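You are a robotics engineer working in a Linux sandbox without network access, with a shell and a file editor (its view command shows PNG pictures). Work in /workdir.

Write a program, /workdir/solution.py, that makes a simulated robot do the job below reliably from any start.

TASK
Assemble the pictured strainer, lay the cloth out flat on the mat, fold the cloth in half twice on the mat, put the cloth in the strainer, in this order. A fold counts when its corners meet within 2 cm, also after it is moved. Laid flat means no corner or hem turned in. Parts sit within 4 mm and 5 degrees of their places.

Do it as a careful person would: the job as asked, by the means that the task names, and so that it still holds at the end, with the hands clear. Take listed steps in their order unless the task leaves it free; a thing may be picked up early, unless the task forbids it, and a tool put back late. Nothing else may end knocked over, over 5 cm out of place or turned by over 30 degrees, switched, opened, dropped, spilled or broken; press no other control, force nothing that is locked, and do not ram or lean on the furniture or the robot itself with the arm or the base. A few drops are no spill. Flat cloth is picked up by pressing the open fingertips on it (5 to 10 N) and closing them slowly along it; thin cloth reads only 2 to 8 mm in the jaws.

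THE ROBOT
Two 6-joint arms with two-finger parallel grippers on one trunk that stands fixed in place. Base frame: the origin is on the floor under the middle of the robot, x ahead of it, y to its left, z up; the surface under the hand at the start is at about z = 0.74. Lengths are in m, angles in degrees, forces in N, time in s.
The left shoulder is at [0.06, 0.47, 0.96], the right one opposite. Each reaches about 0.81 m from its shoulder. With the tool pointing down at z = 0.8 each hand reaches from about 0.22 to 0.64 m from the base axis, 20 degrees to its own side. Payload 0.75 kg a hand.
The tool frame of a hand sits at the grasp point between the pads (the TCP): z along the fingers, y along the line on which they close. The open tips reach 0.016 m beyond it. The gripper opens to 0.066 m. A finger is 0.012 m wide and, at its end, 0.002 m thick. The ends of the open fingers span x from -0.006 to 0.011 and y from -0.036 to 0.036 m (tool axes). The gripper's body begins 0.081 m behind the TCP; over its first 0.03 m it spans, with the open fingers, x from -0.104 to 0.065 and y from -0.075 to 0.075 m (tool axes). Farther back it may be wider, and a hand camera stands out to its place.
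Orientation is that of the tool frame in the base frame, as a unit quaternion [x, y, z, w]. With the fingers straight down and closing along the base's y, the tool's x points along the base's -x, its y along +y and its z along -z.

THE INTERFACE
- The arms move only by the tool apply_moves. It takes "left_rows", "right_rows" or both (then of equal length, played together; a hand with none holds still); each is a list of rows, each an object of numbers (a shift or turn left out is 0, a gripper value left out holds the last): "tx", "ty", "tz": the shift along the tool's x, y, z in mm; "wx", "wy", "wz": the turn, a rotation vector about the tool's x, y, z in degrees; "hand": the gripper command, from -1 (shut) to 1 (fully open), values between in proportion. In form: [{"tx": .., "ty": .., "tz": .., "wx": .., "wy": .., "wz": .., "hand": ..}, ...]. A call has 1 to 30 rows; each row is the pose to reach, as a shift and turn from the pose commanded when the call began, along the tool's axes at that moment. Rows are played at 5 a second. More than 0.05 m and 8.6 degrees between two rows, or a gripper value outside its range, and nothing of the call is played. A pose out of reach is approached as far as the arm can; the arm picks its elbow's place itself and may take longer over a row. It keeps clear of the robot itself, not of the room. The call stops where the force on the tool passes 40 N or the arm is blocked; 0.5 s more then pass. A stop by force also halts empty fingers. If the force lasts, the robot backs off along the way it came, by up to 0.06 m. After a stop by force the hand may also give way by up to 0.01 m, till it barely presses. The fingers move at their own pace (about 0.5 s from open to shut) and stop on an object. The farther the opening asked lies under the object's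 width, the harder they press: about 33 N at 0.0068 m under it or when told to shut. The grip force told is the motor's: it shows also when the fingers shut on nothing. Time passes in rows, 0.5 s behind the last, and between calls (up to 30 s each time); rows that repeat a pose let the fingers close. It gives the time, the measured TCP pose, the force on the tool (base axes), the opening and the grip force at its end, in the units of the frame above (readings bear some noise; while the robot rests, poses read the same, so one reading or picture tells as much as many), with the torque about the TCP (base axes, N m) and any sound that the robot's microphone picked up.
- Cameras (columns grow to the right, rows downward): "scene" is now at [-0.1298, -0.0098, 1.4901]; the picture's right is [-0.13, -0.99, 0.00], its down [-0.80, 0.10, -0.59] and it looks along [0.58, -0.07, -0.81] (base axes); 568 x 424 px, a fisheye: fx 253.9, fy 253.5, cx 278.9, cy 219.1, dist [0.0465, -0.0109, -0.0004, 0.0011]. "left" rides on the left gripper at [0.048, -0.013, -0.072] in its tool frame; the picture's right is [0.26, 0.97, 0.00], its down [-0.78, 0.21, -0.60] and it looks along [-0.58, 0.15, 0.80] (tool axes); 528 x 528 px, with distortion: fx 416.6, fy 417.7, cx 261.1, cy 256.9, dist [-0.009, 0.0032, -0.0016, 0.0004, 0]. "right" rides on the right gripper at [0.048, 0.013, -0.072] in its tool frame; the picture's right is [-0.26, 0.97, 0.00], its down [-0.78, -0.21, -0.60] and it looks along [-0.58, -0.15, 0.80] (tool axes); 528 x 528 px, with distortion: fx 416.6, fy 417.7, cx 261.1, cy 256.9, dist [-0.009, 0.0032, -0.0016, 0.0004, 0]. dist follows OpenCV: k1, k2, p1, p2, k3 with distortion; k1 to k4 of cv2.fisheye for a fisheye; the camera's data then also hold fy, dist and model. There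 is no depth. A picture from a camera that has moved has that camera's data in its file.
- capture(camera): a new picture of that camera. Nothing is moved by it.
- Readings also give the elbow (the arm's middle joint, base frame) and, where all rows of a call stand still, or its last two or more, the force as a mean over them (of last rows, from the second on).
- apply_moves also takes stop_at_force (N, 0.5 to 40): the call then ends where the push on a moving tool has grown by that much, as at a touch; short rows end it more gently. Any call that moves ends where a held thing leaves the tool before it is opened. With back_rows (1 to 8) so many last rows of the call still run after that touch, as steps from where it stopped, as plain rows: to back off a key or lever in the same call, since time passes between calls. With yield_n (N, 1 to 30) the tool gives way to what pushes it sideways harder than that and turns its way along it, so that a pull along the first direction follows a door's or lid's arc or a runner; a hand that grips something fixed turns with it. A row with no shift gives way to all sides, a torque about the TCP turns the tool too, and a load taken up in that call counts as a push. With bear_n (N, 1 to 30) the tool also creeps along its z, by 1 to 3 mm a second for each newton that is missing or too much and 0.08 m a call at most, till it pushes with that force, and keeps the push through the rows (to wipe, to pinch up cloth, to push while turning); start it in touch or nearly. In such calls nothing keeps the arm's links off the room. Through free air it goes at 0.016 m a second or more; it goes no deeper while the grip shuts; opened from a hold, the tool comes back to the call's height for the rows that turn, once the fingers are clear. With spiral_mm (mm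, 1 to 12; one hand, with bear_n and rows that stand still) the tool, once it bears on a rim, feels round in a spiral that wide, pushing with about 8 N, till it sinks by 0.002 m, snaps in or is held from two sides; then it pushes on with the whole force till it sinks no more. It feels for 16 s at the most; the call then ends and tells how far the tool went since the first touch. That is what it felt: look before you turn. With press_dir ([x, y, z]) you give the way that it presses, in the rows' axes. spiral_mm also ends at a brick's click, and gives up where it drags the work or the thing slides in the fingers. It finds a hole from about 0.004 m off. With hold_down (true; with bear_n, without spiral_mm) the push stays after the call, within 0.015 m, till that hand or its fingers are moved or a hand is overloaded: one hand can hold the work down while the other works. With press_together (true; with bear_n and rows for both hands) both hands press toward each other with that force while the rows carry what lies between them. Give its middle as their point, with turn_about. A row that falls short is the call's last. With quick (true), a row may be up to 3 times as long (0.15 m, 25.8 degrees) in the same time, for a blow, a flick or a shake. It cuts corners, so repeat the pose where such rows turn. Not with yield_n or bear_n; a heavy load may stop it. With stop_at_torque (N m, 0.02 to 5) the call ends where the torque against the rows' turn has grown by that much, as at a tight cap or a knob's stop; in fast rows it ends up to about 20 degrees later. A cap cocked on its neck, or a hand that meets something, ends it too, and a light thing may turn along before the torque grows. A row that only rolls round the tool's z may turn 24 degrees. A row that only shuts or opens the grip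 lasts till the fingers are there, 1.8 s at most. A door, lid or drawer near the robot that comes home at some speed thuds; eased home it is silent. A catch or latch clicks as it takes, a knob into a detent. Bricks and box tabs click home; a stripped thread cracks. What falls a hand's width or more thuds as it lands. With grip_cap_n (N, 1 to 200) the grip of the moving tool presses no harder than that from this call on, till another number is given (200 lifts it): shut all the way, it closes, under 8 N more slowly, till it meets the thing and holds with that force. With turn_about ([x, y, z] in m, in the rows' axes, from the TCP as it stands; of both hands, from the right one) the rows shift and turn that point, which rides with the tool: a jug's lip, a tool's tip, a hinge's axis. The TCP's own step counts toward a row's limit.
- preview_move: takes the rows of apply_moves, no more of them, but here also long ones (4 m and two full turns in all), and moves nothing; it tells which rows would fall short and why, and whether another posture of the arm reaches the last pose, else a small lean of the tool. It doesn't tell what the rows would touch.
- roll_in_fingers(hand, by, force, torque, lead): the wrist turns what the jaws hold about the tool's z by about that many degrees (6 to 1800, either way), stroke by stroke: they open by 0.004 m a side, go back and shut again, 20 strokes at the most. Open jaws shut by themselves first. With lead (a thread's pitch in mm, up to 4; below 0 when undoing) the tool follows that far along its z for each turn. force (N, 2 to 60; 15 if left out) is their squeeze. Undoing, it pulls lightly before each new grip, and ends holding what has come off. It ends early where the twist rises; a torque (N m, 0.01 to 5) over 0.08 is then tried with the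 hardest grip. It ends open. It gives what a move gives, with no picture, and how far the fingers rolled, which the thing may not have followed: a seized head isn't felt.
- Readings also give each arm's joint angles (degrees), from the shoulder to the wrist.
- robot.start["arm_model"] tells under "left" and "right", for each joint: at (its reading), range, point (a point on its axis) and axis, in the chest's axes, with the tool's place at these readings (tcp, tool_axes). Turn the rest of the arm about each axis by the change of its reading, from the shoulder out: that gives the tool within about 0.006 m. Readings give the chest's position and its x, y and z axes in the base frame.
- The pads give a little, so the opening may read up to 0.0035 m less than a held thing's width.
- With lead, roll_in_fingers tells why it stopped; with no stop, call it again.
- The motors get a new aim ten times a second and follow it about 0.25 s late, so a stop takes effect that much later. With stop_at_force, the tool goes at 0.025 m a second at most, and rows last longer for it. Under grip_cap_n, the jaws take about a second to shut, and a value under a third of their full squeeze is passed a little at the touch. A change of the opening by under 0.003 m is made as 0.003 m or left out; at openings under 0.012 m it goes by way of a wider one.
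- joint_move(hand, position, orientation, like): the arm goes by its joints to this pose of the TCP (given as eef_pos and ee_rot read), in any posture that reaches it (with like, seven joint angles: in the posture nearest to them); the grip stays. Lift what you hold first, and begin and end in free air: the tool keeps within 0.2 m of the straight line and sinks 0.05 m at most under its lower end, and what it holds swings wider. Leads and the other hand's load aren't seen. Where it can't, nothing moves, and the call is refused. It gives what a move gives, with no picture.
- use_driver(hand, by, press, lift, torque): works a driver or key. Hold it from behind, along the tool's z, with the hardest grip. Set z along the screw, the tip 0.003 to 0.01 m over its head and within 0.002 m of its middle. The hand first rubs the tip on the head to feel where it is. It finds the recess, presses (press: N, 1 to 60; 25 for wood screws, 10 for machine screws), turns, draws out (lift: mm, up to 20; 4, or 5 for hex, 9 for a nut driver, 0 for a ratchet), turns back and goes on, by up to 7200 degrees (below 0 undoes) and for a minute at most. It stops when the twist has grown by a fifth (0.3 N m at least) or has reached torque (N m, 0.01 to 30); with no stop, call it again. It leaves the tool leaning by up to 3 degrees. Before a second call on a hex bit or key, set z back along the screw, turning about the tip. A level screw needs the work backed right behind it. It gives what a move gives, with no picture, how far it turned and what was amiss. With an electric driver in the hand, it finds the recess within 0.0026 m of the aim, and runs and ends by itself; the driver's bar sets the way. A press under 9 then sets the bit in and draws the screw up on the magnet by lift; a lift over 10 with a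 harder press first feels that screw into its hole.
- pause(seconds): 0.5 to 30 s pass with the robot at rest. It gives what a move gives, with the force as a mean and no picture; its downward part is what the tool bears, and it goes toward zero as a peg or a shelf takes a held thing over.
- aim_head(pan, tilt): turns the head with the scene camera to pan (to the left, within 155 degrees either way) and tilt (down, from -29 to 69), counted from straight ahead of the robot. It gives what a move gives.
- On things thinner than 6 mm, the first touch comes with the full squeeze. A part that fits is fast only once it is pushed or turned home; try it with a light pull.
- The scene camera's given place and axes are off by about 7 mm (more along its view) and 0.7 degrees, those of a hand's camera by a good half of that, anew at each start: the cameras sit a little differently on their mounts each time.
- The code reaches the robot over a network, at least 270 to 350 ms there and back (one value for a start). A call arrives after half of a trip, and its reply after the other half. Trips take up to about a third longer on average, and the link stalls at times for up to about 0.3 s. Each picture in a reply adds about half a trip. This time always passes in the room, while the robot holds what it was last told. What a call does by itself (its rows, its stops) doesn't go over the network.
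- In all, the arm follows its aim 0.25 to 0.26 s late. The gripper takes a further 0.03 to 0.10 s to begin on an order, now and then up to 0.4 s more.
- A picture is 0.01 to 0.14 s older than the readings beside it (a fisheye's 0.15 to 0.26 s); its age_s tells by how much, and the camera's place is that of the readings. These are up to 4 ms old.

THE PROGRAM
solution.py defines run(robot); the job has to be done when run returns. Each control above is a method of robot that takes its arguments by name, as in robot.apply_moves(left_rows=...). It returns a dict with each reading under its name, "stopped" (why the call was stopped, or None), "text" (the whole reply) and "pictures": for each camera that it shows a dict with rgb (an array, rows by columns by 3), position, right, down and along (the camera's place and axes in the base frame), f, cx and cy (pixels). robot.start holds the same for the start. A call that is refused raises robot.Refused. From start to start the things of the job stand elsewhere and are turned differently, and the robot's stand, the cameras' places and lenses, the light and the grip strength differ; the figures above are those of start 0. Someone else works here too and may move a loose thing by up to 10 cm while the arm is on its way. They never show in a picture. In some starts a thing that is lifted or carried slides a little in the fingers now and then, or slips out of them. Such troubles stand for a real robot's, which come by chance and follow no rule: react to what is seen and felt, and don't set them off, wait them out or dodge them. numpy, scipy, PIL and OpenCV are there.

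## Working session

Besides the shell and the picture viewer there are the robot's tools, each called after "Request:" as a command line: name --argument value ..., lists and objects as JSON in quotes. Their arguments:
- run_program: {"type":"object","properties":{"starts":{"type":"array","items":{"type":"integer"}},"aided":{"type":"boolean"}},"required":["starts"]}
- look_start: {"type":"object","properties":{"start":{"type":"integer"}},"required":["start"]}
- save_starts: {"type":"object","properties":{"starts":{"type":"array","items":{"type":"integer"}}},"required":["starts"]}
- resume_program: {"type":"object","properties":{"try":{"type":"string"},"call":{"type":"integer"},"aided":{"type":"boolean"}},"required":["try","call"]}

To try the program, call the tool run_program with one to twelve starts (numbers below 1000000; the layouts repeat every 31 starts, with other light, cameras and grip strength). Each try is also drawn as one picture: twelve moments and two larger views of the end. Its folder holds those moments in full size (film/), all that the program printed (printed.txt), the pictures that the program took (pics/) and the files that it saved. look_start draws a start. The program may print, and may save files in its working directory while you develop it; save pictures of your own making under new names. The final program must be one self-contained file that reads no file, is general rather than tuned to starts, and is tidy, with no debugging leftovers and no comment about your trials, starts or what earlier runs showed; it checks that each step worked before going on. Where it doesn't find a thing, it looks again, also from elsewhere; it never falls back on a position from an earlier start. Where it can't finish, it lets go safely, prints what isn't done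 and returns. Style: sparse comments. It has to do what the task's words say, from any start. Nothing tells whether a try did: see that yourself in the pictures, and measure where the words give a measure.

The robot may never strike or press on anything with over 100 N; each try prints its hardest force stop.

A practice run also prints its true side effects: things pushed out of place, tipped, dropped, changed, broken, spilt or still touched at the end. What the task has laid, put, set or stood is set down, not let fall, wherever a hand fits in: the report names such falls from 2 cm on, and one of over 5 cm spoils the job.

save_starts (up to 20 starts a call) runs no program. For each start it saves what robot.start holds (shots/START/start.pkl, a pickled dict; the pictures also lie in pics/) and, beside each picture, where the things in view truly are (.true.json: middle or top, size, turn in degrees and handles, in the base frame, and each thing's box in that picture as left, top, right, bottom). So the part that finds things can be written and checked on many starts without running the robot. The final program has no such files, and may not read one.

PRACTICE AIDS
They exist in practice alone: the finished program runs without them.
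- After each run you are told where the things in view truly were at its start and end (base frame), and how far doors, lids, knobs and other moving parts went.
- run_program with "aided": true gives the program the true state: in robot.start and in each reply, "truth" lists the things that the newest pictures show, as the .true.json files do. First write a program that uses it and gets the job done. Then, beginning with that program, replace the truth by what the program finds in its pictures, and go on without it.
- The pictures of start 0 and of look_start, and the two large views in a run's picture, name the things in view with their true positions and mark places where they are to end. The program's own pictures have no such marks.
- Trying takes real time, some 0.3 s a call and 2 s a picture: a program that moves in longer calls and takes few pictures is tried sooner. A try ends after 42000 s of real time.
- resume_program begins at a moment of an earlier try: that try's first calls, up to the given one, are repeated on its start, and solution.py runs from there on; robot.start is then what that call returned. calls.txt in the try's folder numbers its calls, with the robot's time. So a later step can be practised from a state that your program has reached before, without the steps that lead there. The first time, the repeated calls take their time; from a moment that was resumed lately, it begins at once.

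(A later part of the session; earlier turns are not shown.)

```bash
cd /workdir && for s in 18 342; do echo "== $s"; grep -E "ASSEMBLED|FLAT|AGAIN|FINISHED|FAILED|OVERTIME|TROUBLE|STOPPED|folded\?|lack| Z " runs/079_start$s/dbg.txt | cut -c1-200; done
```

```text
== 18
[196 318s p48] ASSEMBLED
[337 628s p62] FLAT open 1.0 top 0.751 [[579, 124, 5], [564, -150, 1], [289, -139, 1], [304, 136, 1]] sides [274 275 275 275]
[349 655s p63] Z lifted held [2, 4, -4] free [1, 2, -3] h-f [-15, 271, -2] h [235, 116] z [41, 38, 36, 40] most 274 [2.1, 2.4]
[356 670s p65] folded? 1 0.5281 [278. 138. 280. 134.] 0.0065
[356 670s p65] Z seen held [3, 4, 3] free [4, 4, 1] h-f [1, 276, 0] h [205, 119] z [8, 9, 10, 7] most 280 [66.1, 66.1]
[356 670s p65] folded? 1 0.5281 [278. 138. 280. 134.] 0.0065
[361 688s p65] Z D held [3, 4, 2] free [4, 4, 1] h-f [0, 275, 1] h [204, 119] z [8, 9, 10, 8] most 279 [0.0, 0.0]
[362 690s p65] Z D held [2, 5, 3] free [3, 5, 1] h-f [-42, 271, 1] h [186, 136] z [8, 9, 11, 8] most 278 [0.0, 0.0]
[363 691s p65] Z D held [1, 5, 3] free [3, 5, 1] h-f [-93, 256, 1] h [163, 155] z [8, 9, 11, 8] most 276 [0.0, 0.0]
[364 693s p65] Z D held [0, 6, 2] free [2, 6, 1] h-f [-141, 234, 2] h [138, 168] z [8, 9, 11, 9] most 277 [0.0, 0.0]
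[365 695s p65] Z D held [-1, 5, 3] free [1, 6, 1] h-f [-183, 205, 1] h [113, 177] z [8, 9, 11, 8] most 278 [0.0, 0.0]
[366 696s p65] Z D held [-2, 5, 2] free [-1, 6, 1] h-f [-218, 162, 2] h [90, 177] z [8, 9, 11, 9] most 276 [0.0, 0.0]
[367 698s p65] Z D held [-3, 4, 2] free [-2, 6, 1] h-f [-244, 119, 2] h [73, 173] z [8, 9, 11, 9] most 276 [0.0, 0.0]
[368 699s p65] Z D held [-3, 4, 2] free [-2, 6, 1] h-f [-245, 118, 2] h [72, 173] z [8, 9, 11, 9] most 276 [0.0, 0.0]
[374 710s p67] folded? 1 0.532 [134. 279. 142. 279.] 0.0035
[374 710s p67] Z seen held [-3, 4, 3] free [-2, 6, 1] h-f [-246, 119, 0] h [71, 174] z [8, 9, 10, 7] most 278 [65.8, 66.1]
[374 710s p67] folded? 1 0.532 [134. 279. 142. 279.] 0.0035
[377 717s p68] Z close held [-3, 4, 3] free [-2, 6, 1] h-f [-246, 119, 0] h [71, 174] z [8, 9, 10, 7] most 278 [65.8, 66.1]
[381 723s p69] Z close held [-3, 4, 3] free [-2, 6, 1] h-f [-246, 119, 0] h [71, 174] z [8, 9, 10, 7] most 278 [65.8, 66.1]
[393 744s p69] Z D held [-2, 5, 2] free [-2, 6, 1] h-f [-246, 121, -2] h [71, 176] z [9, 10, 9, 7] most 278 [44.8, 66.1]
[394 745s p69] Z D held [-2, 5, 2] free [-1, 6, 1] h-f [-232, 142, -2] h [87, 192] z [9, 10, 9, 7] most 276 [44.8, 66.1]
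[395 747s p69] Z D held [0, 7, 4] free [-1, 6, 1] h-f [-218, 165, 0] h [94, 207] z [8, 9, 10, 6] most 277 [44.8, 65.8]
[396 748s p69] Z D held [2, 8, 5] free [-1, 6, 1] h-f [-217, 165, 0] h [95, 207] z [8, 9, 11, 6] most 276 [44.8, 65.8]
[398 751s p69] Z pushed held [1, 8, 4] free [-1, 6, 1] h-f [-218, 165, 0] h [95, 207] z [8, 9, 10, 6] most 277 [44.4, 66.1]
[399 751s p70] lack -0.003
[400 754s p70] Z clamped held [-2, 4, 4] free [-1, 6, 1] h-f [-217, 160, 17] h [95, 202] z [8, 9, 27, 23] most 274 [2.4, 66.1]
[409 768s p71] Z both held [-3, 5, 5] free [-1, 6, 1] h-f [-212, 163, 15] h [96, 202] z [9, 10, 27, 22] most 272 [2.4, 2.4]
[413 776s p73] Z hover held [0, 7, 4] free [-1, 7, 1] h-f [-11, 14, 28] h [298, 51] z [9, 10, 40, 36] most 39 [2.4, 2.4]
[413 776s p73] slack 0.0063
[415 780s p73] Z over held [-1, 7, 4] free [0, 6, 1] h-f [-9, 5, 19] h [303, 35] z [8, 9, 29, 25] most 25 [2.4, 2.4]
[417 783s p73] Z laid held [-1, 5, 3] free [0, 6, 1] h-f [-8, 7, 19] h [304, 37] z [8, 9, 29, 26] most 25 [2.4, 30.1]
[418 784s p73] Z opened held [1, 6, 0] free [0, 6, 1] h-f [-3, 3, 11] h [309, 34] z [8, 9, 19, 19] most 14 [16.4, 30.1]
[420 789s p73] Z released held [1, 7, -2] free [-1, 6, 0] h-f [2, -2, 2] h [315, 29] z [6, 6, 7, 9] most 8 [16.4, 30.1]
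[425 798s p75] folded? 1 0.2639 [142. 135. 140. 136.] 0.0081
[425 798s p75] folded? 2 0.2639 [142. 135. 140. 136.] 0.0081
[425 798s p75] Z seen held [1, 5, -2] free [-1, 6, 1] h-f [2, -2, 3] h [315, 29] z [4, 5, 6, 8] most 7 [65.5, 66.1]
[425 798s p75] folded? 1 0.2639 [142. 135. 140. 136.] 0.0081
[450 848s p77] folded? 1 0.2738 [142. 141. 140. 139.] 0.0081
[450 848s p77] folded? 2 0.2738 [142. 141. 140. 139.] 0.0081
[450 848s p77] Z seen held [1, 4, -2] free [-1, 5, 1] h-f [2, -1, 2] h [316, 33] z [1, 2, 3, 5] most 6 [65.8, 66.1]
[450 848s p77] folded? 2 0.2738 [142. 141. 140. 139.] 0.0081
[452 852s p78] folded? 2 0.2738 [142. 141. 140. 139.] 0.0081
[458 863s p78] Z D held [2, 4, -2] free [-1, 5, 1] h-f [2, -1, 3] h [317, 32] z [2, 3, 4, 6] most 6 [65.8, 66.1]
[459 865s p78] Z D held [0, 4, -3] free [-4, 5, 1] h-f [2, 0, 2] h [310, 59] z [2, 3, 3, 6] most 6 [65.8, 66.1]
[460 866s p78] Z D held [0, 3, -3] free [-4, 4, 1] h-f [2, 0, 3] h [290, 84] z [1, 2, 3, 6] most 6 [65.8, 66.1]
[461 868s p78] Z D held [-2, 3, -3] free [-5, 1, 1] h-f [2, 1, 3] h [256, 110] z [1, 2, 3, 6] most 6 [65.8, 66.1]
[462 869s p78] Z D held [-2, 2, -3] free [-6, 0, 1] h-f [1, 2, 3] h [209, 131] z [1, 2, 3, 6] most 6 [65.8, 66.1]
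[463 871s p78] Z D held [-2, 2, -2] free [-6, -2, 1] h-f [0, 2, 2] h [154, 143] z [1, 2, 3, 5] most 6 [65.8, 66.1]
[464 873s p78] Z D held [-2, 1, -2] free [-5, -3, 1] h-f [0, 2, 2] h [90, 152] z [1, 2, 3, 5] most 5 [65.8, 66.1]
[465 875s p78] Z D held [-3, 0, -2] free [-3, -4, 1] h-f [-1, 1, 2] h [24, 154] z [1, 2, 3, 5] most 5 [65.8, 66.1]
[466 876s p78] Z D held [-3, 0, -2] free [-3, -4, 1] h-f [-1, 2, 2] h [23, 155] z [1, 2, 3, 5] most 5 [65.8, 66.1]
[475 892s p82] folded? 1 0.2564 [132. 144. 132. 136.] 0.0041
[475 892s p82] folded? 2 0.2564 [132. 144. 132. 136.] 0.0041
[475 892s p82] Z seen held [-3, 0, -3] free [-3, -4, 1] h-f [-1, 2, 2] h [23, 155] z [1, 2, 2, 5] most 5 [65.8, 66.1]
[475 892s p82] folded? 2 0.2564 [132. 144. 132. 136.] 0.0041
[484 910s p82] Z D held [-3, 0, -2] free [-3, -4, 1] h-f [-1, 2, 2] h [23, 155] z [1, 2, 3, 5] most 5 [44.8, 66.1]
[485 912s p82] Z D held [-4, 1, -3] free [-3, -5, 1] h-f [0, 2, 2] h [22, 168] z [1, 2, 2, 5] most 5 [44.8, 66.1]
[486 913s p82] Z D held [-3, 0, -3] free [-3, -5, 1] h-f [-1, 3, 2] h [13, 178] z [1, 2, 2, 5] most 6 [44.8, 66.1]
[487 914s p82] Z D held [-3, 0, -3] free [-3, -4, 1] h-f [-1, 2, 2] h [13, 178] z [1, 2, 2, 5] most 5 [44.8, 66.1]
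[489 918s p82] Z pushed held [-3, 0, -2] free [-3, -4, 1] h-f [-1, 2, 2] h [13, 178] z [1, 2, 3, 5] most 5 [44.8, 66.1]
[490 918s p83] lack 0.0115
[494 925s p83] Z D held [-2, 2, -2] free [-2, -5, 1] h-f [-1, 2, 2] h [13, 179] z [1, 2, 3, 5] most 5 [44.8, 65.8]
[495 926s p83] Z D held [-3, 2, -3] free [-3, -4, 1] h-f [-1, 2, 2] h [15, 186] z [1, 2, 2, 5] most 5 [44.8, 65.8]
[496 927s p83] Z D held [-3, 2, -2] free [-2, -4, 1] h-f [0, 3, 2] h [17, 191] z [1, 2, 3, 5] most 6 [44.8, 65.8]
[497 928s p83] Z D held [-3, 2, -2] free [-2, -5, 1] h-f [0, 3, 2] h [17, 191] z [1, 2, 3, 5] most 6 [44.8, 65.8]
[501 934s p84] Z clamped held [-3, 4, -2] free [-2, -4, -1] h-f [4, 4, 4] h [20, 191] z [13, 12, 15, 17] most 9 [3.8, 66.1]
[505 951s p84] Z offered held [-5, -4, 2] free [4, -7, -1] h-f [2, 3, 4] h [147, -102] z [285, 284, 290, 288] most 10 [3.8, 66.1]
[507 955s p84] Z missed held [-2, -2, 1] free [1, -5, -2] h-f [2, 3, 6] h [150, -103] z [286, 284, 292, 291] most 10 [3.8, 3.2]
[517 980s p86] folded? 1 0.1894 [125.  89. 165. 109.] 0.0237
[517 980s p86] folded? 2 0.1894 [125.  89. 165. 109.] 0.0237
[520 985s p88] Z seen held [-7, -4, 4] free [15, 2, 13] h-f [13, -2, 18] h [175, -118] z [9, 22, 36, 32] most 33 [66.1, 66.1]
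[520 985s p88] folded? 2 0.1894 [125.  89. 165. 109.] 0.0237
[520 985s p88] AGAIN 0
[709 1422s p105] TROUBLE Failed("the hands do not reach the cloth's corners") ['square_up', 'smooth_singly', 'smooth']
[723 1454s p109] Z D held [259, 5, 12] free [271, 16, 0] h-f [-1, 267, 1] h [138, 92] z [6, 6, 13, 1] most 382 [0.0, 0.0]
[724 1456s p109] Z D held [265, 6, 12] free [269, 21, 1] h-f [0, 264, 1] h [144, 94] z [6, 7, 13, 1] most 384 [0.0, 0.0]
[725 1457s p109] Z D held [265, 6, 12] free [267, 15, 1] h-f [5, 263, 1] h [155, 102] z [6, 7, 13, 1] most 385 [0.0, 0.0]
[726 1458s p109] Z D held [265, 6, 12] free [267, 17, 1] h-f [4, 262, 1] h [161, 108] z [6, 7, 13, 1] most 384 [0.0, 0.0]
[727 1459s p109] Z D held [265, 5, 12] free [267, 18, 1] h-f [4, 262, 1] h [161, 108] z [6, 7, 13, 1] most 384 [0.0, 0.0]
[743 1490s p111] TROUBLE Failed("the hands do not reach the cloth's corners") ['square_up', 'smooth_singly', 'smooth']
[756 1515s p115] Z D held [262, 5, 11] free [271, 13, 3] h-f [4, 266, 2] h [160, 109] z [3, 6, 12, 1] most 386 [0.0, 0.0]
[757 1516s p115] Z D held [265, 2, 11] free [271, 12, 3] h-f [7, 266, 2] h [163, 110] z [3, 6, 12, 1] most 387 [0.0, 0.0]
[758 1517s p115] Z D held [265, 0, 11] free [271, 10, 3] h-f [9, 266, 2] h [165, 111] z [3, 6, 12, 1] most 387 [0.0, 0.0]
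[759 1518s p115] Z D held [265, -2, 11] free [271, 8, 2] h-f [10, 266, 1] h [166, 112] z [4, 6, 12, 1] most 386 [0.0, 0.0]
[760 1519s p115] Z D held [266, -2, 11] free [271, 4, 3] h-f [11, 267, 2] h [167, 114] z [3, 6, 12, 1] most 387 [0.0, 0.0]
[775 1549s p117] TROUBLE Failed("the hands do not reach the cloth's corners") ['square_up', 'smooth_singly', 'smooth']
[782 1560s p121] FLAT open 0.97 top 0.758 [[567, 100, 12], [562, -161, 6], [290, -170, 3], [306, 103, 1]] sides [261 272 273 261]
[794 1586s p122] Z lifted held [5, 17, 1] free [18, 18, -8] h-f [9, 266, 0] h [242, 109] z [46, 38, 43, 42] most 284 [2.1, 2.1]
[800 1599s p124] folded? 1 0.518 [278. 132. 290. 131.] 0.0068
[800 1599s p124] Z seen held [-1, 17, 5] free [16, 18, 7] h-f [12, 267, 6] h [197, 104] z [2, 9, 14, 9] most 285 [65.8, 65.8]
[800 1599s p124] folded? 1 0.518 [278. 132. 290. 131.] 0.0068
[806 1619s p124] Z D held [-1, 17, 5] free [16, 18, 8] h-f [15, 264, 7] h [200, 101] z [1, 9, 14, 9] most 283 [0.0, 0.0]
[807 1621s p124] Z D held [-2, 17, 5] free [13, 21, 8] h-f [-28, 253, 7] h [184, 118] z [1, 9, 14, 9] most 273 [0.0, 0.0]
[808 1622s p124] Z D held [-6, 15, 5] free [7, 24, 8] h-f [-87, 243, 7] h [158, 142] z [1, 9, 14, 9] most 276 [0.0, 0.0]
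[809 1624s p124] Z D held [-9, 14, 5] free [3, 25, 8] h-f [-133, 226, 7] h [136, 156] z [1, 9, 14, 9] most 280 [0.0, 0.0]
[810 1626s p124] Z D held [-12, 12, 5] free [-3, 25, 8] h-f [-177, 190, 7] h [112, 162] z [1, 9, 14, 9] most 278 [0.0, 0.0]
[811 1628s p124] Z D held [-14, 9, 5] free [-7, 24, 8] h-f [-209, 154, 7] h [92, 166] z [1, 9, 14, 9] most 278 [0.0, 0.0]
[812 1629s p124] Z D held [-16, 7, 5] free [-13, 21, 8] h-f [-235, 103, 7] h [75, 163] z [1, 9, 14, 9] most 276 [0.0, 0.0]
[813 1630s p124] Z D held [-16, 6, 5] free [-13, 21, 8] h-f [-236, 102, 7] h [74, 162] z [1, 9, 14, 9] most 276 [0.0, 0.0]
[819 1638s p126] folded? 1 0.5119 [132. 280. 133. 279.] 0.0127
[819 1638s p126] Z seen held [-16, 6, 5] free [-13, 22, 8] h-f [-238, 102, 7] h [72, 162] z [1, 9, 14, 9] most 278 [65.8, 65.5]
[819 1638s p126] folded? 1 0.5119 [132. 280. 133. 279.] 0.0127
[822 1645s p127] Z close held [-16, 6, 5] free [-13, 22, 8] h-f [-238, 102, 7] h [72, 162] z [1, 9, 14, 9] most 278 [65.8, 65.5]
[826 1651s p128] Z close held [-16, 6, 5] free [-13, 22, 8] h-f [-238, 102, 7] h [72, 162] z [1, 9, 14, 9] most 278 [65.8, 65.5]
[838 1673s p128] Z TAUT held [-16, 5, 5] free [-10, 29, 4] h-f [-244, 99, 9] h [68, 164] z [1, 5, 14, 9] most 282 [0.0, 0.0]
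[842 1677s p130] folded? 1 0.5176 [128. 276. 139. 281.] 0.0141
[842 1677s p130] folded? 2 0.5176 [128. 276. 139. 281.] 0.0141
[846 1682s p132] Z seen held [-16, 5, 5] free [-10, 29, 4] h-f [-244, 99, 9] h [68, 164] z [1, 5, 14, 9] most 282 [66.1, 65.5]
[846 1682s p132] folded? 1 0.519 [129. 276. 140. 280.] 0.0135
[850 1690s p133] Z close held [-16, 5, 5] free [-10, 29, 4] h-f [-244, 99, 9] h [68, 164] z [1, 5, 14, 9] most 282 [66.1, 65.5]
[854 1696s p134] Z close held [-16, 5, 5] free [-10, 29, 4] h-f [-244, 99, 9] h [68, 164] z [1, 5, 14, 9] most 282 [66.1, 65.5]
[866 1718s p134] Z D held [-16, 4, 5] free [-10, 29, 4] h-f [-244, 99, 9] h [68, 163] z [1, 5, 14, 9] most 281 [44.8, 65.8]
[867 1720s p134] Z D held [-16, 5, 5] free [-9, 29, 4] h-f [-237, 112, 9] h [76, 175] z [1, 5, 14, 9] most 281 [44.8, 65.5]
[868 1721s p134] Z D held [-15, 5, 6] free [-6, 31, 4] h-f [-225, 139, 13] h [83, 193] z [1, 5, 19, 13] most 284 [44.8, 65.5]
[869 1722s p134] Z D held [-15, 6, 5] free [-6, 31, 4] h-f [-225, 140, 13] h [83, 193] z [1, 5, 19, 14] most 284 [44.8, 65.5]
[871 1726s p134] Z pushed held [-15, 6, 5] free [-6, 31, 4] h-f [-225, 140, 13] h [83, 193] z [1, 5, 19, 14] most 284 [44.8, 65.5]
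[872 1726s p135] lack 0.0085
[877 1734s p135] Z D held [-15, 5, 5] free [-5, 30, 4] h-f [-224, 141, 13] h [84, 194] z [1, 5, 19, 14] most 282 [45.1, 65.5]
[878 1735s p135] Z D held [-15, 5, 5] free [-5, 31, 4] h-f [-223, 143, 15] h [85, 196] z [1, 5, 20, 15] most 283 [44.8, 65.5]
[879 1736s p135] Z D held [-15, 5, 6] free [-4, 30, 4] h-f [-222, 145, 16] h [86, 197] z [1, 5, 22, 16] most 283 [44.8, 65.5]
[880 1737s p135] Z D held [-14, 5, 6] free [-4, 30, 4] h-f [-222, 145, 16] h [86, 197] z [1, 5, 22, 16] most 282 [44.8, 65.8]
[884 1743s p136] Z clamped held [-12, 5, 5] free [-5, 30, 4] h-f [-219, 149, 27] h [88, 202] z [1, 5, 32, 27] most 283 [2.4, 65.5]
[893 1757s p137] Z both held [-12, 5, 5] free [-5, 30, 4] h-f [-213, 149, 25] h [89, 202] z [1, 5, 31, 26] most 278 [2.4, 5.6]
[897 1765s p139] Z hover held [8, 0, -1] free [-6, 30, 4] h-f [-11, 15, 39] h [292, 69] z [1, 5, 41, 42] most 53 [2.4, 2.1]
[897 1765s p139] slack 0.0116
[899 1769s p139] Z over held [8, 0, -2] free [-6, 30, 6] h-f [-1, 2, 26] h [302, 53] z [1, 7, 29, 31] most 35 [2.4, 2.1]
[901 1772s p139] Z laid held [8, 0, -2] free [-6, 31, 6] h-f [1, 4, 26] h [304, 56] z [1, 7, 29, 31] most 36 [2.4, 29.7]
[902 1774s p139] Z opened held [5, 1, -4] free [-7, 31, 5] h-f [7, 4, 16] h [310, 55] z [2, 7, 18, 22] most 32 [16.4, 29.7]
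[904 1778s p139] Z released held [4, -2, -5] free [-5, 31, 1] h-f [10, -2, 2] h [314, 50] z [1, 2, 1, 6] most 31 [16.4, 29.7]
[909 1787s p141] folded? 1 0.2475 [134. 113. 149. 142.] 0.0107
[909 1787s p141] folded? 2 0.2475 [134. 113. 149. 142.] 0.0107
[913 1792s p143] Z seen held [4, -3, -4] free [-5, 30, 2] h-f [10, -1, 1] h [313, 48] z [1, 3, 1, 5] most 30 [65.5, 65.8]
[913 1792s p143] folded? 1 0.2475 [134. 113. 149. 142.] 0.0107
[913 1792s p143] OVERTIME
== 342
[195 327s p48] ASSEMBLED
[277 509s p58] TROUBLE Failed("the hands do not reach the cloth's corners") ['square_up', 'smooth_singly', 'smooth']
[302 562s p62] Z D [0.0, 0.0]
[303 563s p62] Z D [0.0, 0.0]
[304 564s p62] Z D [0.0, 0.0]
[305 566s p62] Z D [0.0, 0.0]
[306 567s p62] Z D [0.0, 0.0]
[312 578s p64] TROUBLE Failed("the hands do not reach the cloth's corners") ['square_up', 'smooth_singly', 'smooth']
[331 613s p68] TROUBLE Failed('the hands do not reach across the cloth') ['draw_on_mat', 'draw']
[331 613s p68] FLAT open 0.99 top 0.759 [[294, 109, 2], [568, 103, 1], [560, -164, 15], [296, -167, 4]] sides [274 267 264 276]
[342 641s p69] Z lifted held [13, -9, -3] free [56, 2, 11] h-f [-4, 257, -11] h [233, 109] z [39, 50, 32, 35] most 263 [2.0, 2.0]
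[349 656s p71] folded? 1 0.5319 [275. 137. 281. 138.] 0.0082
[349 656s p71] Z seen held [4, -9, 2] free [-13, -1, 15] h-f [10, 270, -9] h [203, 116] z [8, 23, 8, 6] most 275 [66.0, 65.6]
[349 656s p71] folded? 1 0.5319 [275. 137. 281. 138.] 0.0082
[355 675s p71] Z D held [3, -9, 3] free [-13, -1, 15] h-f [9, 270, -8] h [203, 116] z [8, 23, 9, 6] most 275 [0.0, 0.0]
[356 677s p71] Z D held [5, -8, 3] free [-12, -2, 16] h-f [-33, 264, -7] h [186, 134] z [7, 23, 9, 6] most 271 [0.0, 0.0]
[357 678s p71] Z D held [7, -7, 3] free [-12, -5, 16] h-f [-85, 252, -7] h [161, 154] z [7, 23, 9, 6] most 271 [0.0, 0.0]
[358 680s p71] Z D held [8, -6, 3] free [-11, -7, 16] h-f [-133, 232, -7] h [138, 166] z [7, 23, 9, 6] most 272 [0.0, 0.0]
[359 682s p71] Z D held [9, -4, 2] free [-9, -9, 16] h-f [-175, 203, -7] h [113, 175] z [7, 23, 9, 7] most 273 [0.0, 0.0]
[360 683s p71] Z D held [9, -2, 3] free [-7, -11, 16] h-f [-211, 160, -7] h [91, 175] z [7, 23, 10, 7] most 270 [0.0, 0.0]
[361 685s p71] Z D held [9, 0, 3] free [-5, -12, 16] h-f [-241, 117, -7] h [70, 170] z [7, 23, 10, 7] most 272 [0.0, 0.0]
[362 686s p71] Z D held [9, -1, 3] free [-5, -13, 16] h-f [-242, 113, -7] h [69, 170] z [7, 23, 10, 7] most 271 [0.0, 0.0]
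[368 697s p73] folded? 1 0.514 [130. 278. 134. 282.] 0.0084
[368 697s p73] Z seen held [10, 0, 3] free [-5, -13, 16] h-f [-242, 112, -7] h [69, 170] z [7, 23, 9, 6] most 272 [65.8, 65.8]
[368 697s p73] folded? 1 0.514 [130. 278. 134. 282.] 0.0084
[371 703s p74] Z close held [10, 0, 3] free [-5, -13, 16] h-f [-242, 112, -7] h [69, 170] z [7, 23, 9, 6] most 272 [65.8, 65.8]
[375 710s p75] Z close held [10, 0, 3] free [-5, -13, 16] h-f [-242, 112, -7] h [69, 170] z [7, 23, 9, 6] most 272 [65.8, 65.8]
[386 730s p75] Z TAUT held [10, 0, 2] free [3, -3, 10] h-f [-248, 105, -3] h [68, 170] z [5, 15, 8, 6] most 275 [0.0, 0.0]
[390 734s p77] folded? 1 0.5141 [131. 276. 134. 281.] 0.0042
[390 734s p77] Z seen held [10, 0, 2] free [3, -3, 10] h-f [-248, 105, -3] h [68, 170] z [5, 15, 8, 6] most 275 [65.7, 65.8]
[390 734s p77] folded? 1 0.5141 [131. 276. 134. 281.] 0.0042
[393 741s p78] Z close held [10, 0, 2] free [3, -3, 10] h-f [-248, 105, -3] h [68, 170] z [5, 15, 8, 6] most 275 [65.7, 65.8]
[397 748s p79] Z close held [10, 0, 2] free [3, -3, 10] h-f [-248, 105, -3] h [68, 170] z [5, 15, 8, 6] most 275 [65.7, 65.8]
[409 769s p79] Z D held [10, 0, 2] free [3, -3, 10] h-f [-248, 105, -3] h [68, 170] z [5, 15, 8, 6] most 275 [44.5, 65.9]
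[410 770s p79] Z D held [10, 0, 2] free [2, -3, 9] h-f [-239, 123, -3] h [79, 186] z [6, 15, 8, 6] most 275 [44.5, 65.8]
[411 772s p79] Z D held [9, -2, 4] free [1, -4, 9] h-f [-225, 150, -5] h [88, 204] z [6, 15, 7, 3] most 276 [44.5, 65.7]
[412 773s p79] Z D held [10, -2, 4] free [1, -3, 9] h-f [-225, 151, -5] h [89, 205] z [6, 15, 7, 3] most 277 [44.5, 65.7]
[414 776s p79] Z pushed held [10, -2, 4] free [2, -3, 10] h-f [-224, 151, -5] h [89, 205] z [5, 15, 7, 3] most 277 [44.5, 65.8]
[415 776s p80] lack -0.001
[416 779s p80] Z clamped held [8, -2, 6] free [2, -3, 10] h-f [-222, 146, 11] h [91, 200] z [5, 15, 24, 18] most 271 [2.4, 65.8]
[424 792s p81] Z both held [10, -1, 5] free [1, -3, 11] h-f [-217, 149, 11] h [91, 200] z [5, 16, 24, 19] most 268 [2.4, 2.1]
[428 801s p83] Z hover held [-8, 12, -3] free [1, -4, 10] h-f [-12, 11, 32] h [297, 64] z [5, 15, 40, 43] most 41 [2.4, 2.1]
[428 801s p83] slack 0.0065
[430 804s p83] Z over held [-10, 10, -2] free [2, -3, 9] h-f [-10, 1, 19] h [301, 47] z [5, 14, 28, 30] most 27 [2.4, 2.1]
[432 807s p83] Z laid held [-11, 10, -1] free [2, -3, 10] h-f [-10, -1, 20] h [302, 47] z [5, 15, 29, 30] most 27 [2.4, 29.8]
[433 809s p83] Z opened held [-3, 14, -10] free [2, -3, 10] h-f [-11, -7, 32] h [301, 41] z [5, 15, 37, 47] most 45 [16.4, 29.8]
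[435 814s p83] Z released held [17, -7, -21] free [4, -2, 2] h-f [-5, -1, 16] h [308, 49] z [5, 7, 12, 33] most 30 [16.4, 29.9]
[441 825s p85] folded? 1 0.2643 [141. 132. 137. 143.] 0.0048
[441 825s p85] folded? 2 0.2643 [141. 132. 137. 143.] 0.0048
[441 825s p85] Z seen held [12, -3, -21] free [4, -1, 2] h-f [-2, -4, 15] h [309, 46] z [4, 6, 9, 30] most 26 [66.0, 65.9]
[441 825s p85] folded? 1 0.2643 [141. 132. 137. 143.] 0.0048
[464 870s p87] folded? 1 0.2768 [141. 136. 143. 147.] 0.0118
[464 870s p87] folded? 2 0.2768 [141. 136. 143. 147.] 0.0118
[464 870s p87] Z seen held [-1, 1, -2] free [4, -2, 2] h-f [2, -17, 4] h [316, 31] z [5, 7, 9, 11] most 19 [65.9, 65.9]
[464 870s p87] folded? 2 0.2768 [141. 136. 143. 147.] 0.0118
[466 874s p88] folded? 2 0.2768 [141. 136. 143. 147.] 0.0118
[471 884s p88] Z D held [-1, 0, -3] free [5, -2, 2] h-f [2, -16, 4] h [315, 31] z [5, 7, 9, 12] most 19 [65.7, 65.9]
[472 886s p88] Z D held [0, -1, -3] free [4, 0, 2] h-f [7, -15, 4] h [307, 57] z [5, 7, 9, 12] most 18 [65.9, 65.9]
[473 887s p88] Z D held [0, -1, -3] free [4, 2, 2] h-f [11, -12, 4] h [276, 84] z [5, 7, 9, 12] most 17 [65.9, 65.9]
[474 889s p88] Z D held [0, -1, -3] free [3, 3, 2] h-f [14, -7, 4] h [235, 111] z [5, 7, 9, 12] most 18 [65.8, 65.9]
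[475 890s p88] Z D held [1, -1, -3] free [2, 4, 2] h-f [15, -2, 4] h [176, 132] z [5, 7, 9, 12] most 17 [65.8, 65.9]
[476 892s p88] Z D held [1, -1, -3] free [1, 4, 2] h-f [15, 4, 4] h [109, 149] z [5, 7, 9, 12] most 17 [65.9, 65.9]
[477 895s p88] Z D held [1, 0, -3] free [0, 4, 2] h-f [13, 9, 4] h [33, 160] z [5, 7, 9, 12] most 17 [65.8, 65.9]
[478 896s p88] Z D held [1, 0, -3] free [-1, 4, 2] h-f [13, 9, 4] h [33, 160] z [5, 7, 9, 12] most 17 [65.8, 65.9]
[484 907s p90] folded? 1 0.2832 [146. 144. 138. 144.] 0.0087
[484 907s p90] folded? 2 0.2832 [146. 144. 138. 144.] 0.0087
[484 907s p90] Z seen held [2, 0, -2] free [-1, 4, 2] h-f [13, 9, 4] h [33, 160] z [5, 7, 9, 11] most 17 [65.9, 65.9]
[484 907s p90] folded? 2 0.2832 [146. 144. 138. 144.] 0.0087
[495 930s p90] Z D held [1, 1, -2] free [0, 4, 2] h-f [13, 8, 3] h [34, 160] z [6, 8, 9, 11] most 17 [44.5, 65.8]
[496 931s p90] Z D held [2, 0, -2] free [-1, 4, 3] h-f [13, 8, 4] h [40, 177] z [5, 8, 9, 11] most 16 [44.4, 65.9]
[497 933s p90] Z D held [1, 0, -3] free [0, 4, 8] h-f [13, 8, 6] h [40, 196] z [2, 10, 11, 14] most 19 [44.4, 65.9]
[498 934s p90] Z D held [1, 0, -3] free [0, 4, 8] h-f [13, 8, 6] h [40, 196] z [2, 10, 11, 14] most 19 [44.5, 65.9]
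[500 938s p90] Z pushed held [1, -1, -2] free [0, 4, 8] h-f [13, 7, 7] h [40, 196] z [2, 10, 12, 14] most 19 [44.4, 65.9]
[501 938s p91] lack 0.004
[502 940s p91] Z clamped held [2, 0, -2] free [-2, 3, 6] h-f [12, 4, 13] h [41, 195] z [8, 14, 23, 25] most 20 [3.9, 65.9]
[506 957s p91] Z offered held [-3, 1, -1] free [17, 0, 7] h-f [9, 14, 6] h [152, -73] z [276, 283, 285, 286] most 25 [3.9, 65.9]
[508 960s p91] Z clamped held [-3, 1, -1] free [1, 2, 6] h-f [6, 16, 4] h [155, -72] z [277, 283, 284, 285] most 20 [3.9, 3.9]
[513 973s p91] Z hung held [-20, 7, 6] free [-3, 3, 5] h-f [5, 16, -2] h [200, -229] z [300, 305, 304, 298] most 22 [65.8, 3.9]
[514 978s p91] Z laid held [-21, 7, -5] free [-3, 4, 5] h-f [2, 13, -2] h [70, -347] z [99, 104, 97, 102] most 22 [65.8, 3.9]
[515 980s p91] Z opened held [-21, -3, -9] free [-4, 3, 5] h-f [-3, 15, 2] h [69, -353] z [96, 101, 96, 105] most 23 [65.8, 15.8]
[517 984s p91] Z released held [-2, -1, -5] free [-4, 3, 7] h-f [-6, 20, 6] h [49, -366] z [63, 70, 70, 75] most 26 [65.8, 15.8]
[521 990s p93] Z seen held [-2, -1, -5] free [-4, 3, 7] h-f [-6, 20, 6] h [49, -366] z [63, 70, 70, 75] most 26 [65.8, 66.0]
[521 990s p93] folded? 2 0.2869 [156. 145. 138. 140.] 0.0097
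[537 1021s p97] Z seen held [-2, -1, -4] free [-4, 3, 5] h-f [-7, 19, 3] h [48, -367] z [63, 68, 67, 71] most 23 [65.8, 65.8]
[537 1021s p97] folded? 2 0.2813 [153. 144. 138. 139.] 0.0132
[540 1026s p98] Z close held [-2, -1, -4] free [-4, 3, 5] h-f [-7, 19, 3] h [48, -367] z [63, 68, 67, 71] most 23 [65.8, 65.8]
[540 1026s p98] AGAIN 0
[572 1117s p101] STOPPED stopped in row 4 (right hand): the held thing left the tool; the commanded pose is now the measured one
[663 1347s p113] TROUBLE Failed("the hands do not reach the cloth's corners") ['square_up', 'smooth_singly', 'smooth']
[676 1378s p115] TROUBLE Failed('the hands do not reach across the cloth') ['draw_on_mat', 'draw']
[721 1491s p123] TROUBLE Failed("the hands do not reach the cloth's corners") ['square_up', 'smooth_singly', 'smooth']
[746 1544s p127] Z D held [2, -269, 2] free [-2, -266, 4] h-f [-272, 6, 4] h [16, -35] z [3, 7, 10, 8] most 385 [0.0, 0.0]
[747 1545s p127] Z D held [-6, -269, 2] free [-10, -264, 6] h-f [-271, 14, 4] h [17, -27] z [2, 8, 10, 8] most 384 [0.0, 0.0]
[748 1546s p127] Z D held [-11, -267, 2] free [-14, -268, 5] h-f [-271, 17, 5] h [20, -18] z [2, 7, 10, 8] most 384 [0.0, 0.0]
[749 1547s p127] Z D held [-9, -269, 2] free [-13, -268, 5] h-f [-271, 15, 5] h [25, -13] z [2, 7, 10, 8] most 384 [0.0, 0.0]
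[750 1548s p127] Z D held [-9, -269, 2] free [-13, -268, 5] h-f [-271, 15, 5] h [25, -13] z [2, 7, 10, 8] most 384 [0.0, 0.0]
[757 1558s p129] TROUBLE Failed("the hands do not reach the cloth's corners") ['square_up', 'smooth_singly', 'smooth']
[778 1606s p131] Z D held [-8, -269, 1] free [-13, -265, 5] h-f [-271, 15, 4] h [15, -21] z [3, 8, 10, 9] most 384 [0.0, 0.0]
[779 1607s p131] Z D held [1, -269, 2] free [-4, -258, 5] h-f [-271, 9, 3] h [20, -24] z [3, 8, 10, 8] most 383 [0.0, 0.0]
[780 1608s p131] Z D held [2, -269, 2] free [-3, -260, 6] h-f [-271, 4, 4] h [25, -24] z [2, 8, 10, 8] most 381 [0.0, 0.0]
[781 1610s p131] Z D held [6, -270, 2] free [2, -259, 6] h-f [-272, 1, 4] h [30, -23] z [2, 8, 10, 8] most 382 [0.0, 0.0]
[782 1611s p131] Z D held [6, -269, 2] free [1, -263, 6] h-f [-272, -1, 4] h [31, -23] z [2, 8, 10, 8] most 381 [0.0, 0.0]
[799 1643s p133] TROUBLE Failed("the hands do not reach the cloth's corners") ['square_up', 'smooth_singly', 'smooth']
[803 1651s p135] FLAT open 0.98 top 0.758 [[307, 113, 8], [312, -155, 10], [582, -155, 8], [581, 109, 3]] sides [268 270 264 274]
[814 1678s p136] Z lifted held [15, -6, -2] free [22, -3, -3] h-f [2, 261, -1] h [230, 111] z [38, 35, 34, 36] most 266 [2.1, 2.0]
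[821 1693s p138] folded? 1 0.5335 [279. 136. 275. 141.] 0.0054
[821 1693s p138] Z seen held [4, -6, 11] free [14, -13, 8] h-f [8, 261, 3] h [204, 111] z [1, 9, 13, 2] most 271 [66.0, 65.6]
[821 1693s p138] folded? 1 0.5335 [279. 136. 275. 141.] 0.0054
[826 1713s p138] Z D held [4, -5, 11] free [14, -13, 8] h-f [10, 259, 1] h [206, 108] z [1, 9, 12, 1] most 268 [0.0, 0.0]
[827 1714s p138] Z D held [5, -5, 11] free [17, -12, 7] h-f [-37, 255, 3] h [185, 128] z [1, 8, 13, 2] most 267 [0.0, 0.0]
[828 1716s p138] Z D held [6, -3, 10] free [19, -8, 7] h-f [-87, 243, 3] h [163, 149] z [1, 8, 12, 2] most 267 [0.0, 0.0]
[829 1718s p138] Z D held [6, -2, 10] free [19, -4, 8] h-f [-133, 226, 2] h [140, 162] z [1, 9, 12, 2] most 270 [0.0, 0.0]
[830 1719s p138] Z D held [6, -1, 10] free [19, 0, 8] h-f [-170, 198, 2] h [119, 170] z [1, 9, 12, 2] most 269 [0.0, 0.0]
[831 1721s p138] Z D held [6, 0, 11] free [19, 4, 8] h-f [-209, 157, 3] h [94, 173] z [1, 9, 13, 2] most 270 [0.0, 0.0]
[832 1722s p138] Z D held [6, 1, 11] free [18, 8, 8] h-f [-237, 110, 3] h [75, 170] z [1, 9, 13, 2] most 270 [0.0, 0.0]
[833 1724s p138] Z D held [6, 1, 11] free [18, 8, 8] h-f [-237, 110, 3] h [75, 170] z [1, 9, 13, 2] most 270 [0.0, 0.0]
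[839 1732s p140] folded? 1 0.5285 [139. 279. 137. 278.] 0.0072
[839 1732s p140] Z seen held [6, 2, 10] free [18, 7, 8] h-f [-238, 110, 2] h [74, 170] z [1, 9, 12, 2] most 271 [65.6, 65.8]
[839 1732s p140] folded? 1 0.5285 [139. 279. 137. 278.] 0.0072
[842 1738s p141] Z close held [6, 2, 10] free [18, 7, 8] h-f [-238, 110, 2] h [74, 170] z [1, 9, 12, 2] most 271 [65.6, 65.8]
[846 1745s p142] Z close held [6, 2, 10] free [18, 7, 8] h-f [-238, 110, 2] h [74, 170] z [1, 9, 12, 2] most 271 [65.6, 65.8]
[856 1764s p142] Z D held [6, 2, 10] free [18, 7, 8] h-f [-237, 111, 2] h [75, 171] z [1, 9, 12, 2] most 270 [44.3, 65.8]
[857 1765s p142] Z D held [6, 1, 11] free [17, 6, 8] h-f [-223, 131, 1] h [89, 187] z [1, 9, 12, 1] most 267 [44.3, 65.8]
[858 1767s p142] Z D held [6, 0, 12] free [18, 4, 9] h-f [-208, 157, 1] h [98, 204] z [1, 10, 13, 1] most 269 [44.3, 65.7]
[859 1768s p142] Z D held [6, 1, 12] free [18, 3, 9] h-f [-207, 158, 1] h [98, 205] z [1, 10, 13, 1] most 269 [44.2, 65.7]
[861 1772s p142] Z pushed held [6, 1, 11] free [18, 3, 9] h-f [-207, 158, 2] h [98, 205] z [1, 10, 13, 2] most 269 [44.2, 65.8]
[862 1772s p143] lack -0.001
[863 1774s p143] Z clamped held [8, -1, 8] free [18, 3, 9] h-f [-208, 154, 18] h [97, 201] z [1, 10, 28, 20] most 269 [2.4, 65.8]
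[872 1789s p144] Z both held [8, 0, 9] free [18, 3, 9] h-f [-200, 156, 18] h [99, 201] z [1, 10, 28, 19] most 263 [2.4, 2.1]
[876 1797s p146] Z hover held [-11, 13, 0] free [16, 0, 10] h-f [-8, 12, 34] h [293, 52] z [1, 11, 40, 40] most 43 [2.4, 1.8]
[876 1797s p146] slack 0.0075
[878 1801s p146] Z over held [-11, 13, 0] free [16, -1, 12] h-f [-2, 5, 26] h [300, 41] z [1, 13, 33, 33] most 33 [2.4, 1.8]
[880 1804s p146] Z laid held [-11, 13, -1] free [16, 0, 12] h-f [-2, 8, 27] h [301, 43] z [1, 13, 33, 34] most 34 [2.4, 29.6]
[881 1806s p146] Z opened held [-10, 18, -4] free [17, -1, 11] h-f [1, 7, 21] h [304, 43] z [1, 12, 25, 29] most 31 [16.4, 29.6]
[883 1810s p146] Z released held [-5, 20, -4] free [19, 0, 7] h-f [10, 3, 12] h [315, 39] z [1, 8, 14, 18] most 28 [16.4, 29.6]
[889 1824s p148] folded? 1 0.2737 [142. 135. 144. 144.] 0.0054
[889 1824s p148] folded? 2 0.2737 [142. 135. 144. 144.] 0.0054
[889 1824s p148] Z seen held [-4, 19, -3] free [18, -1, 7] h-f [10, 3, 11] h [314, 38] z [1, 8, 14, 17] most 27 [66.0, 65.6]
[889 1824s p148] folded? 1 0.2737 [142. 135. 144. 144.] 0.0054
[889 1824s p148] OVERTIME
```

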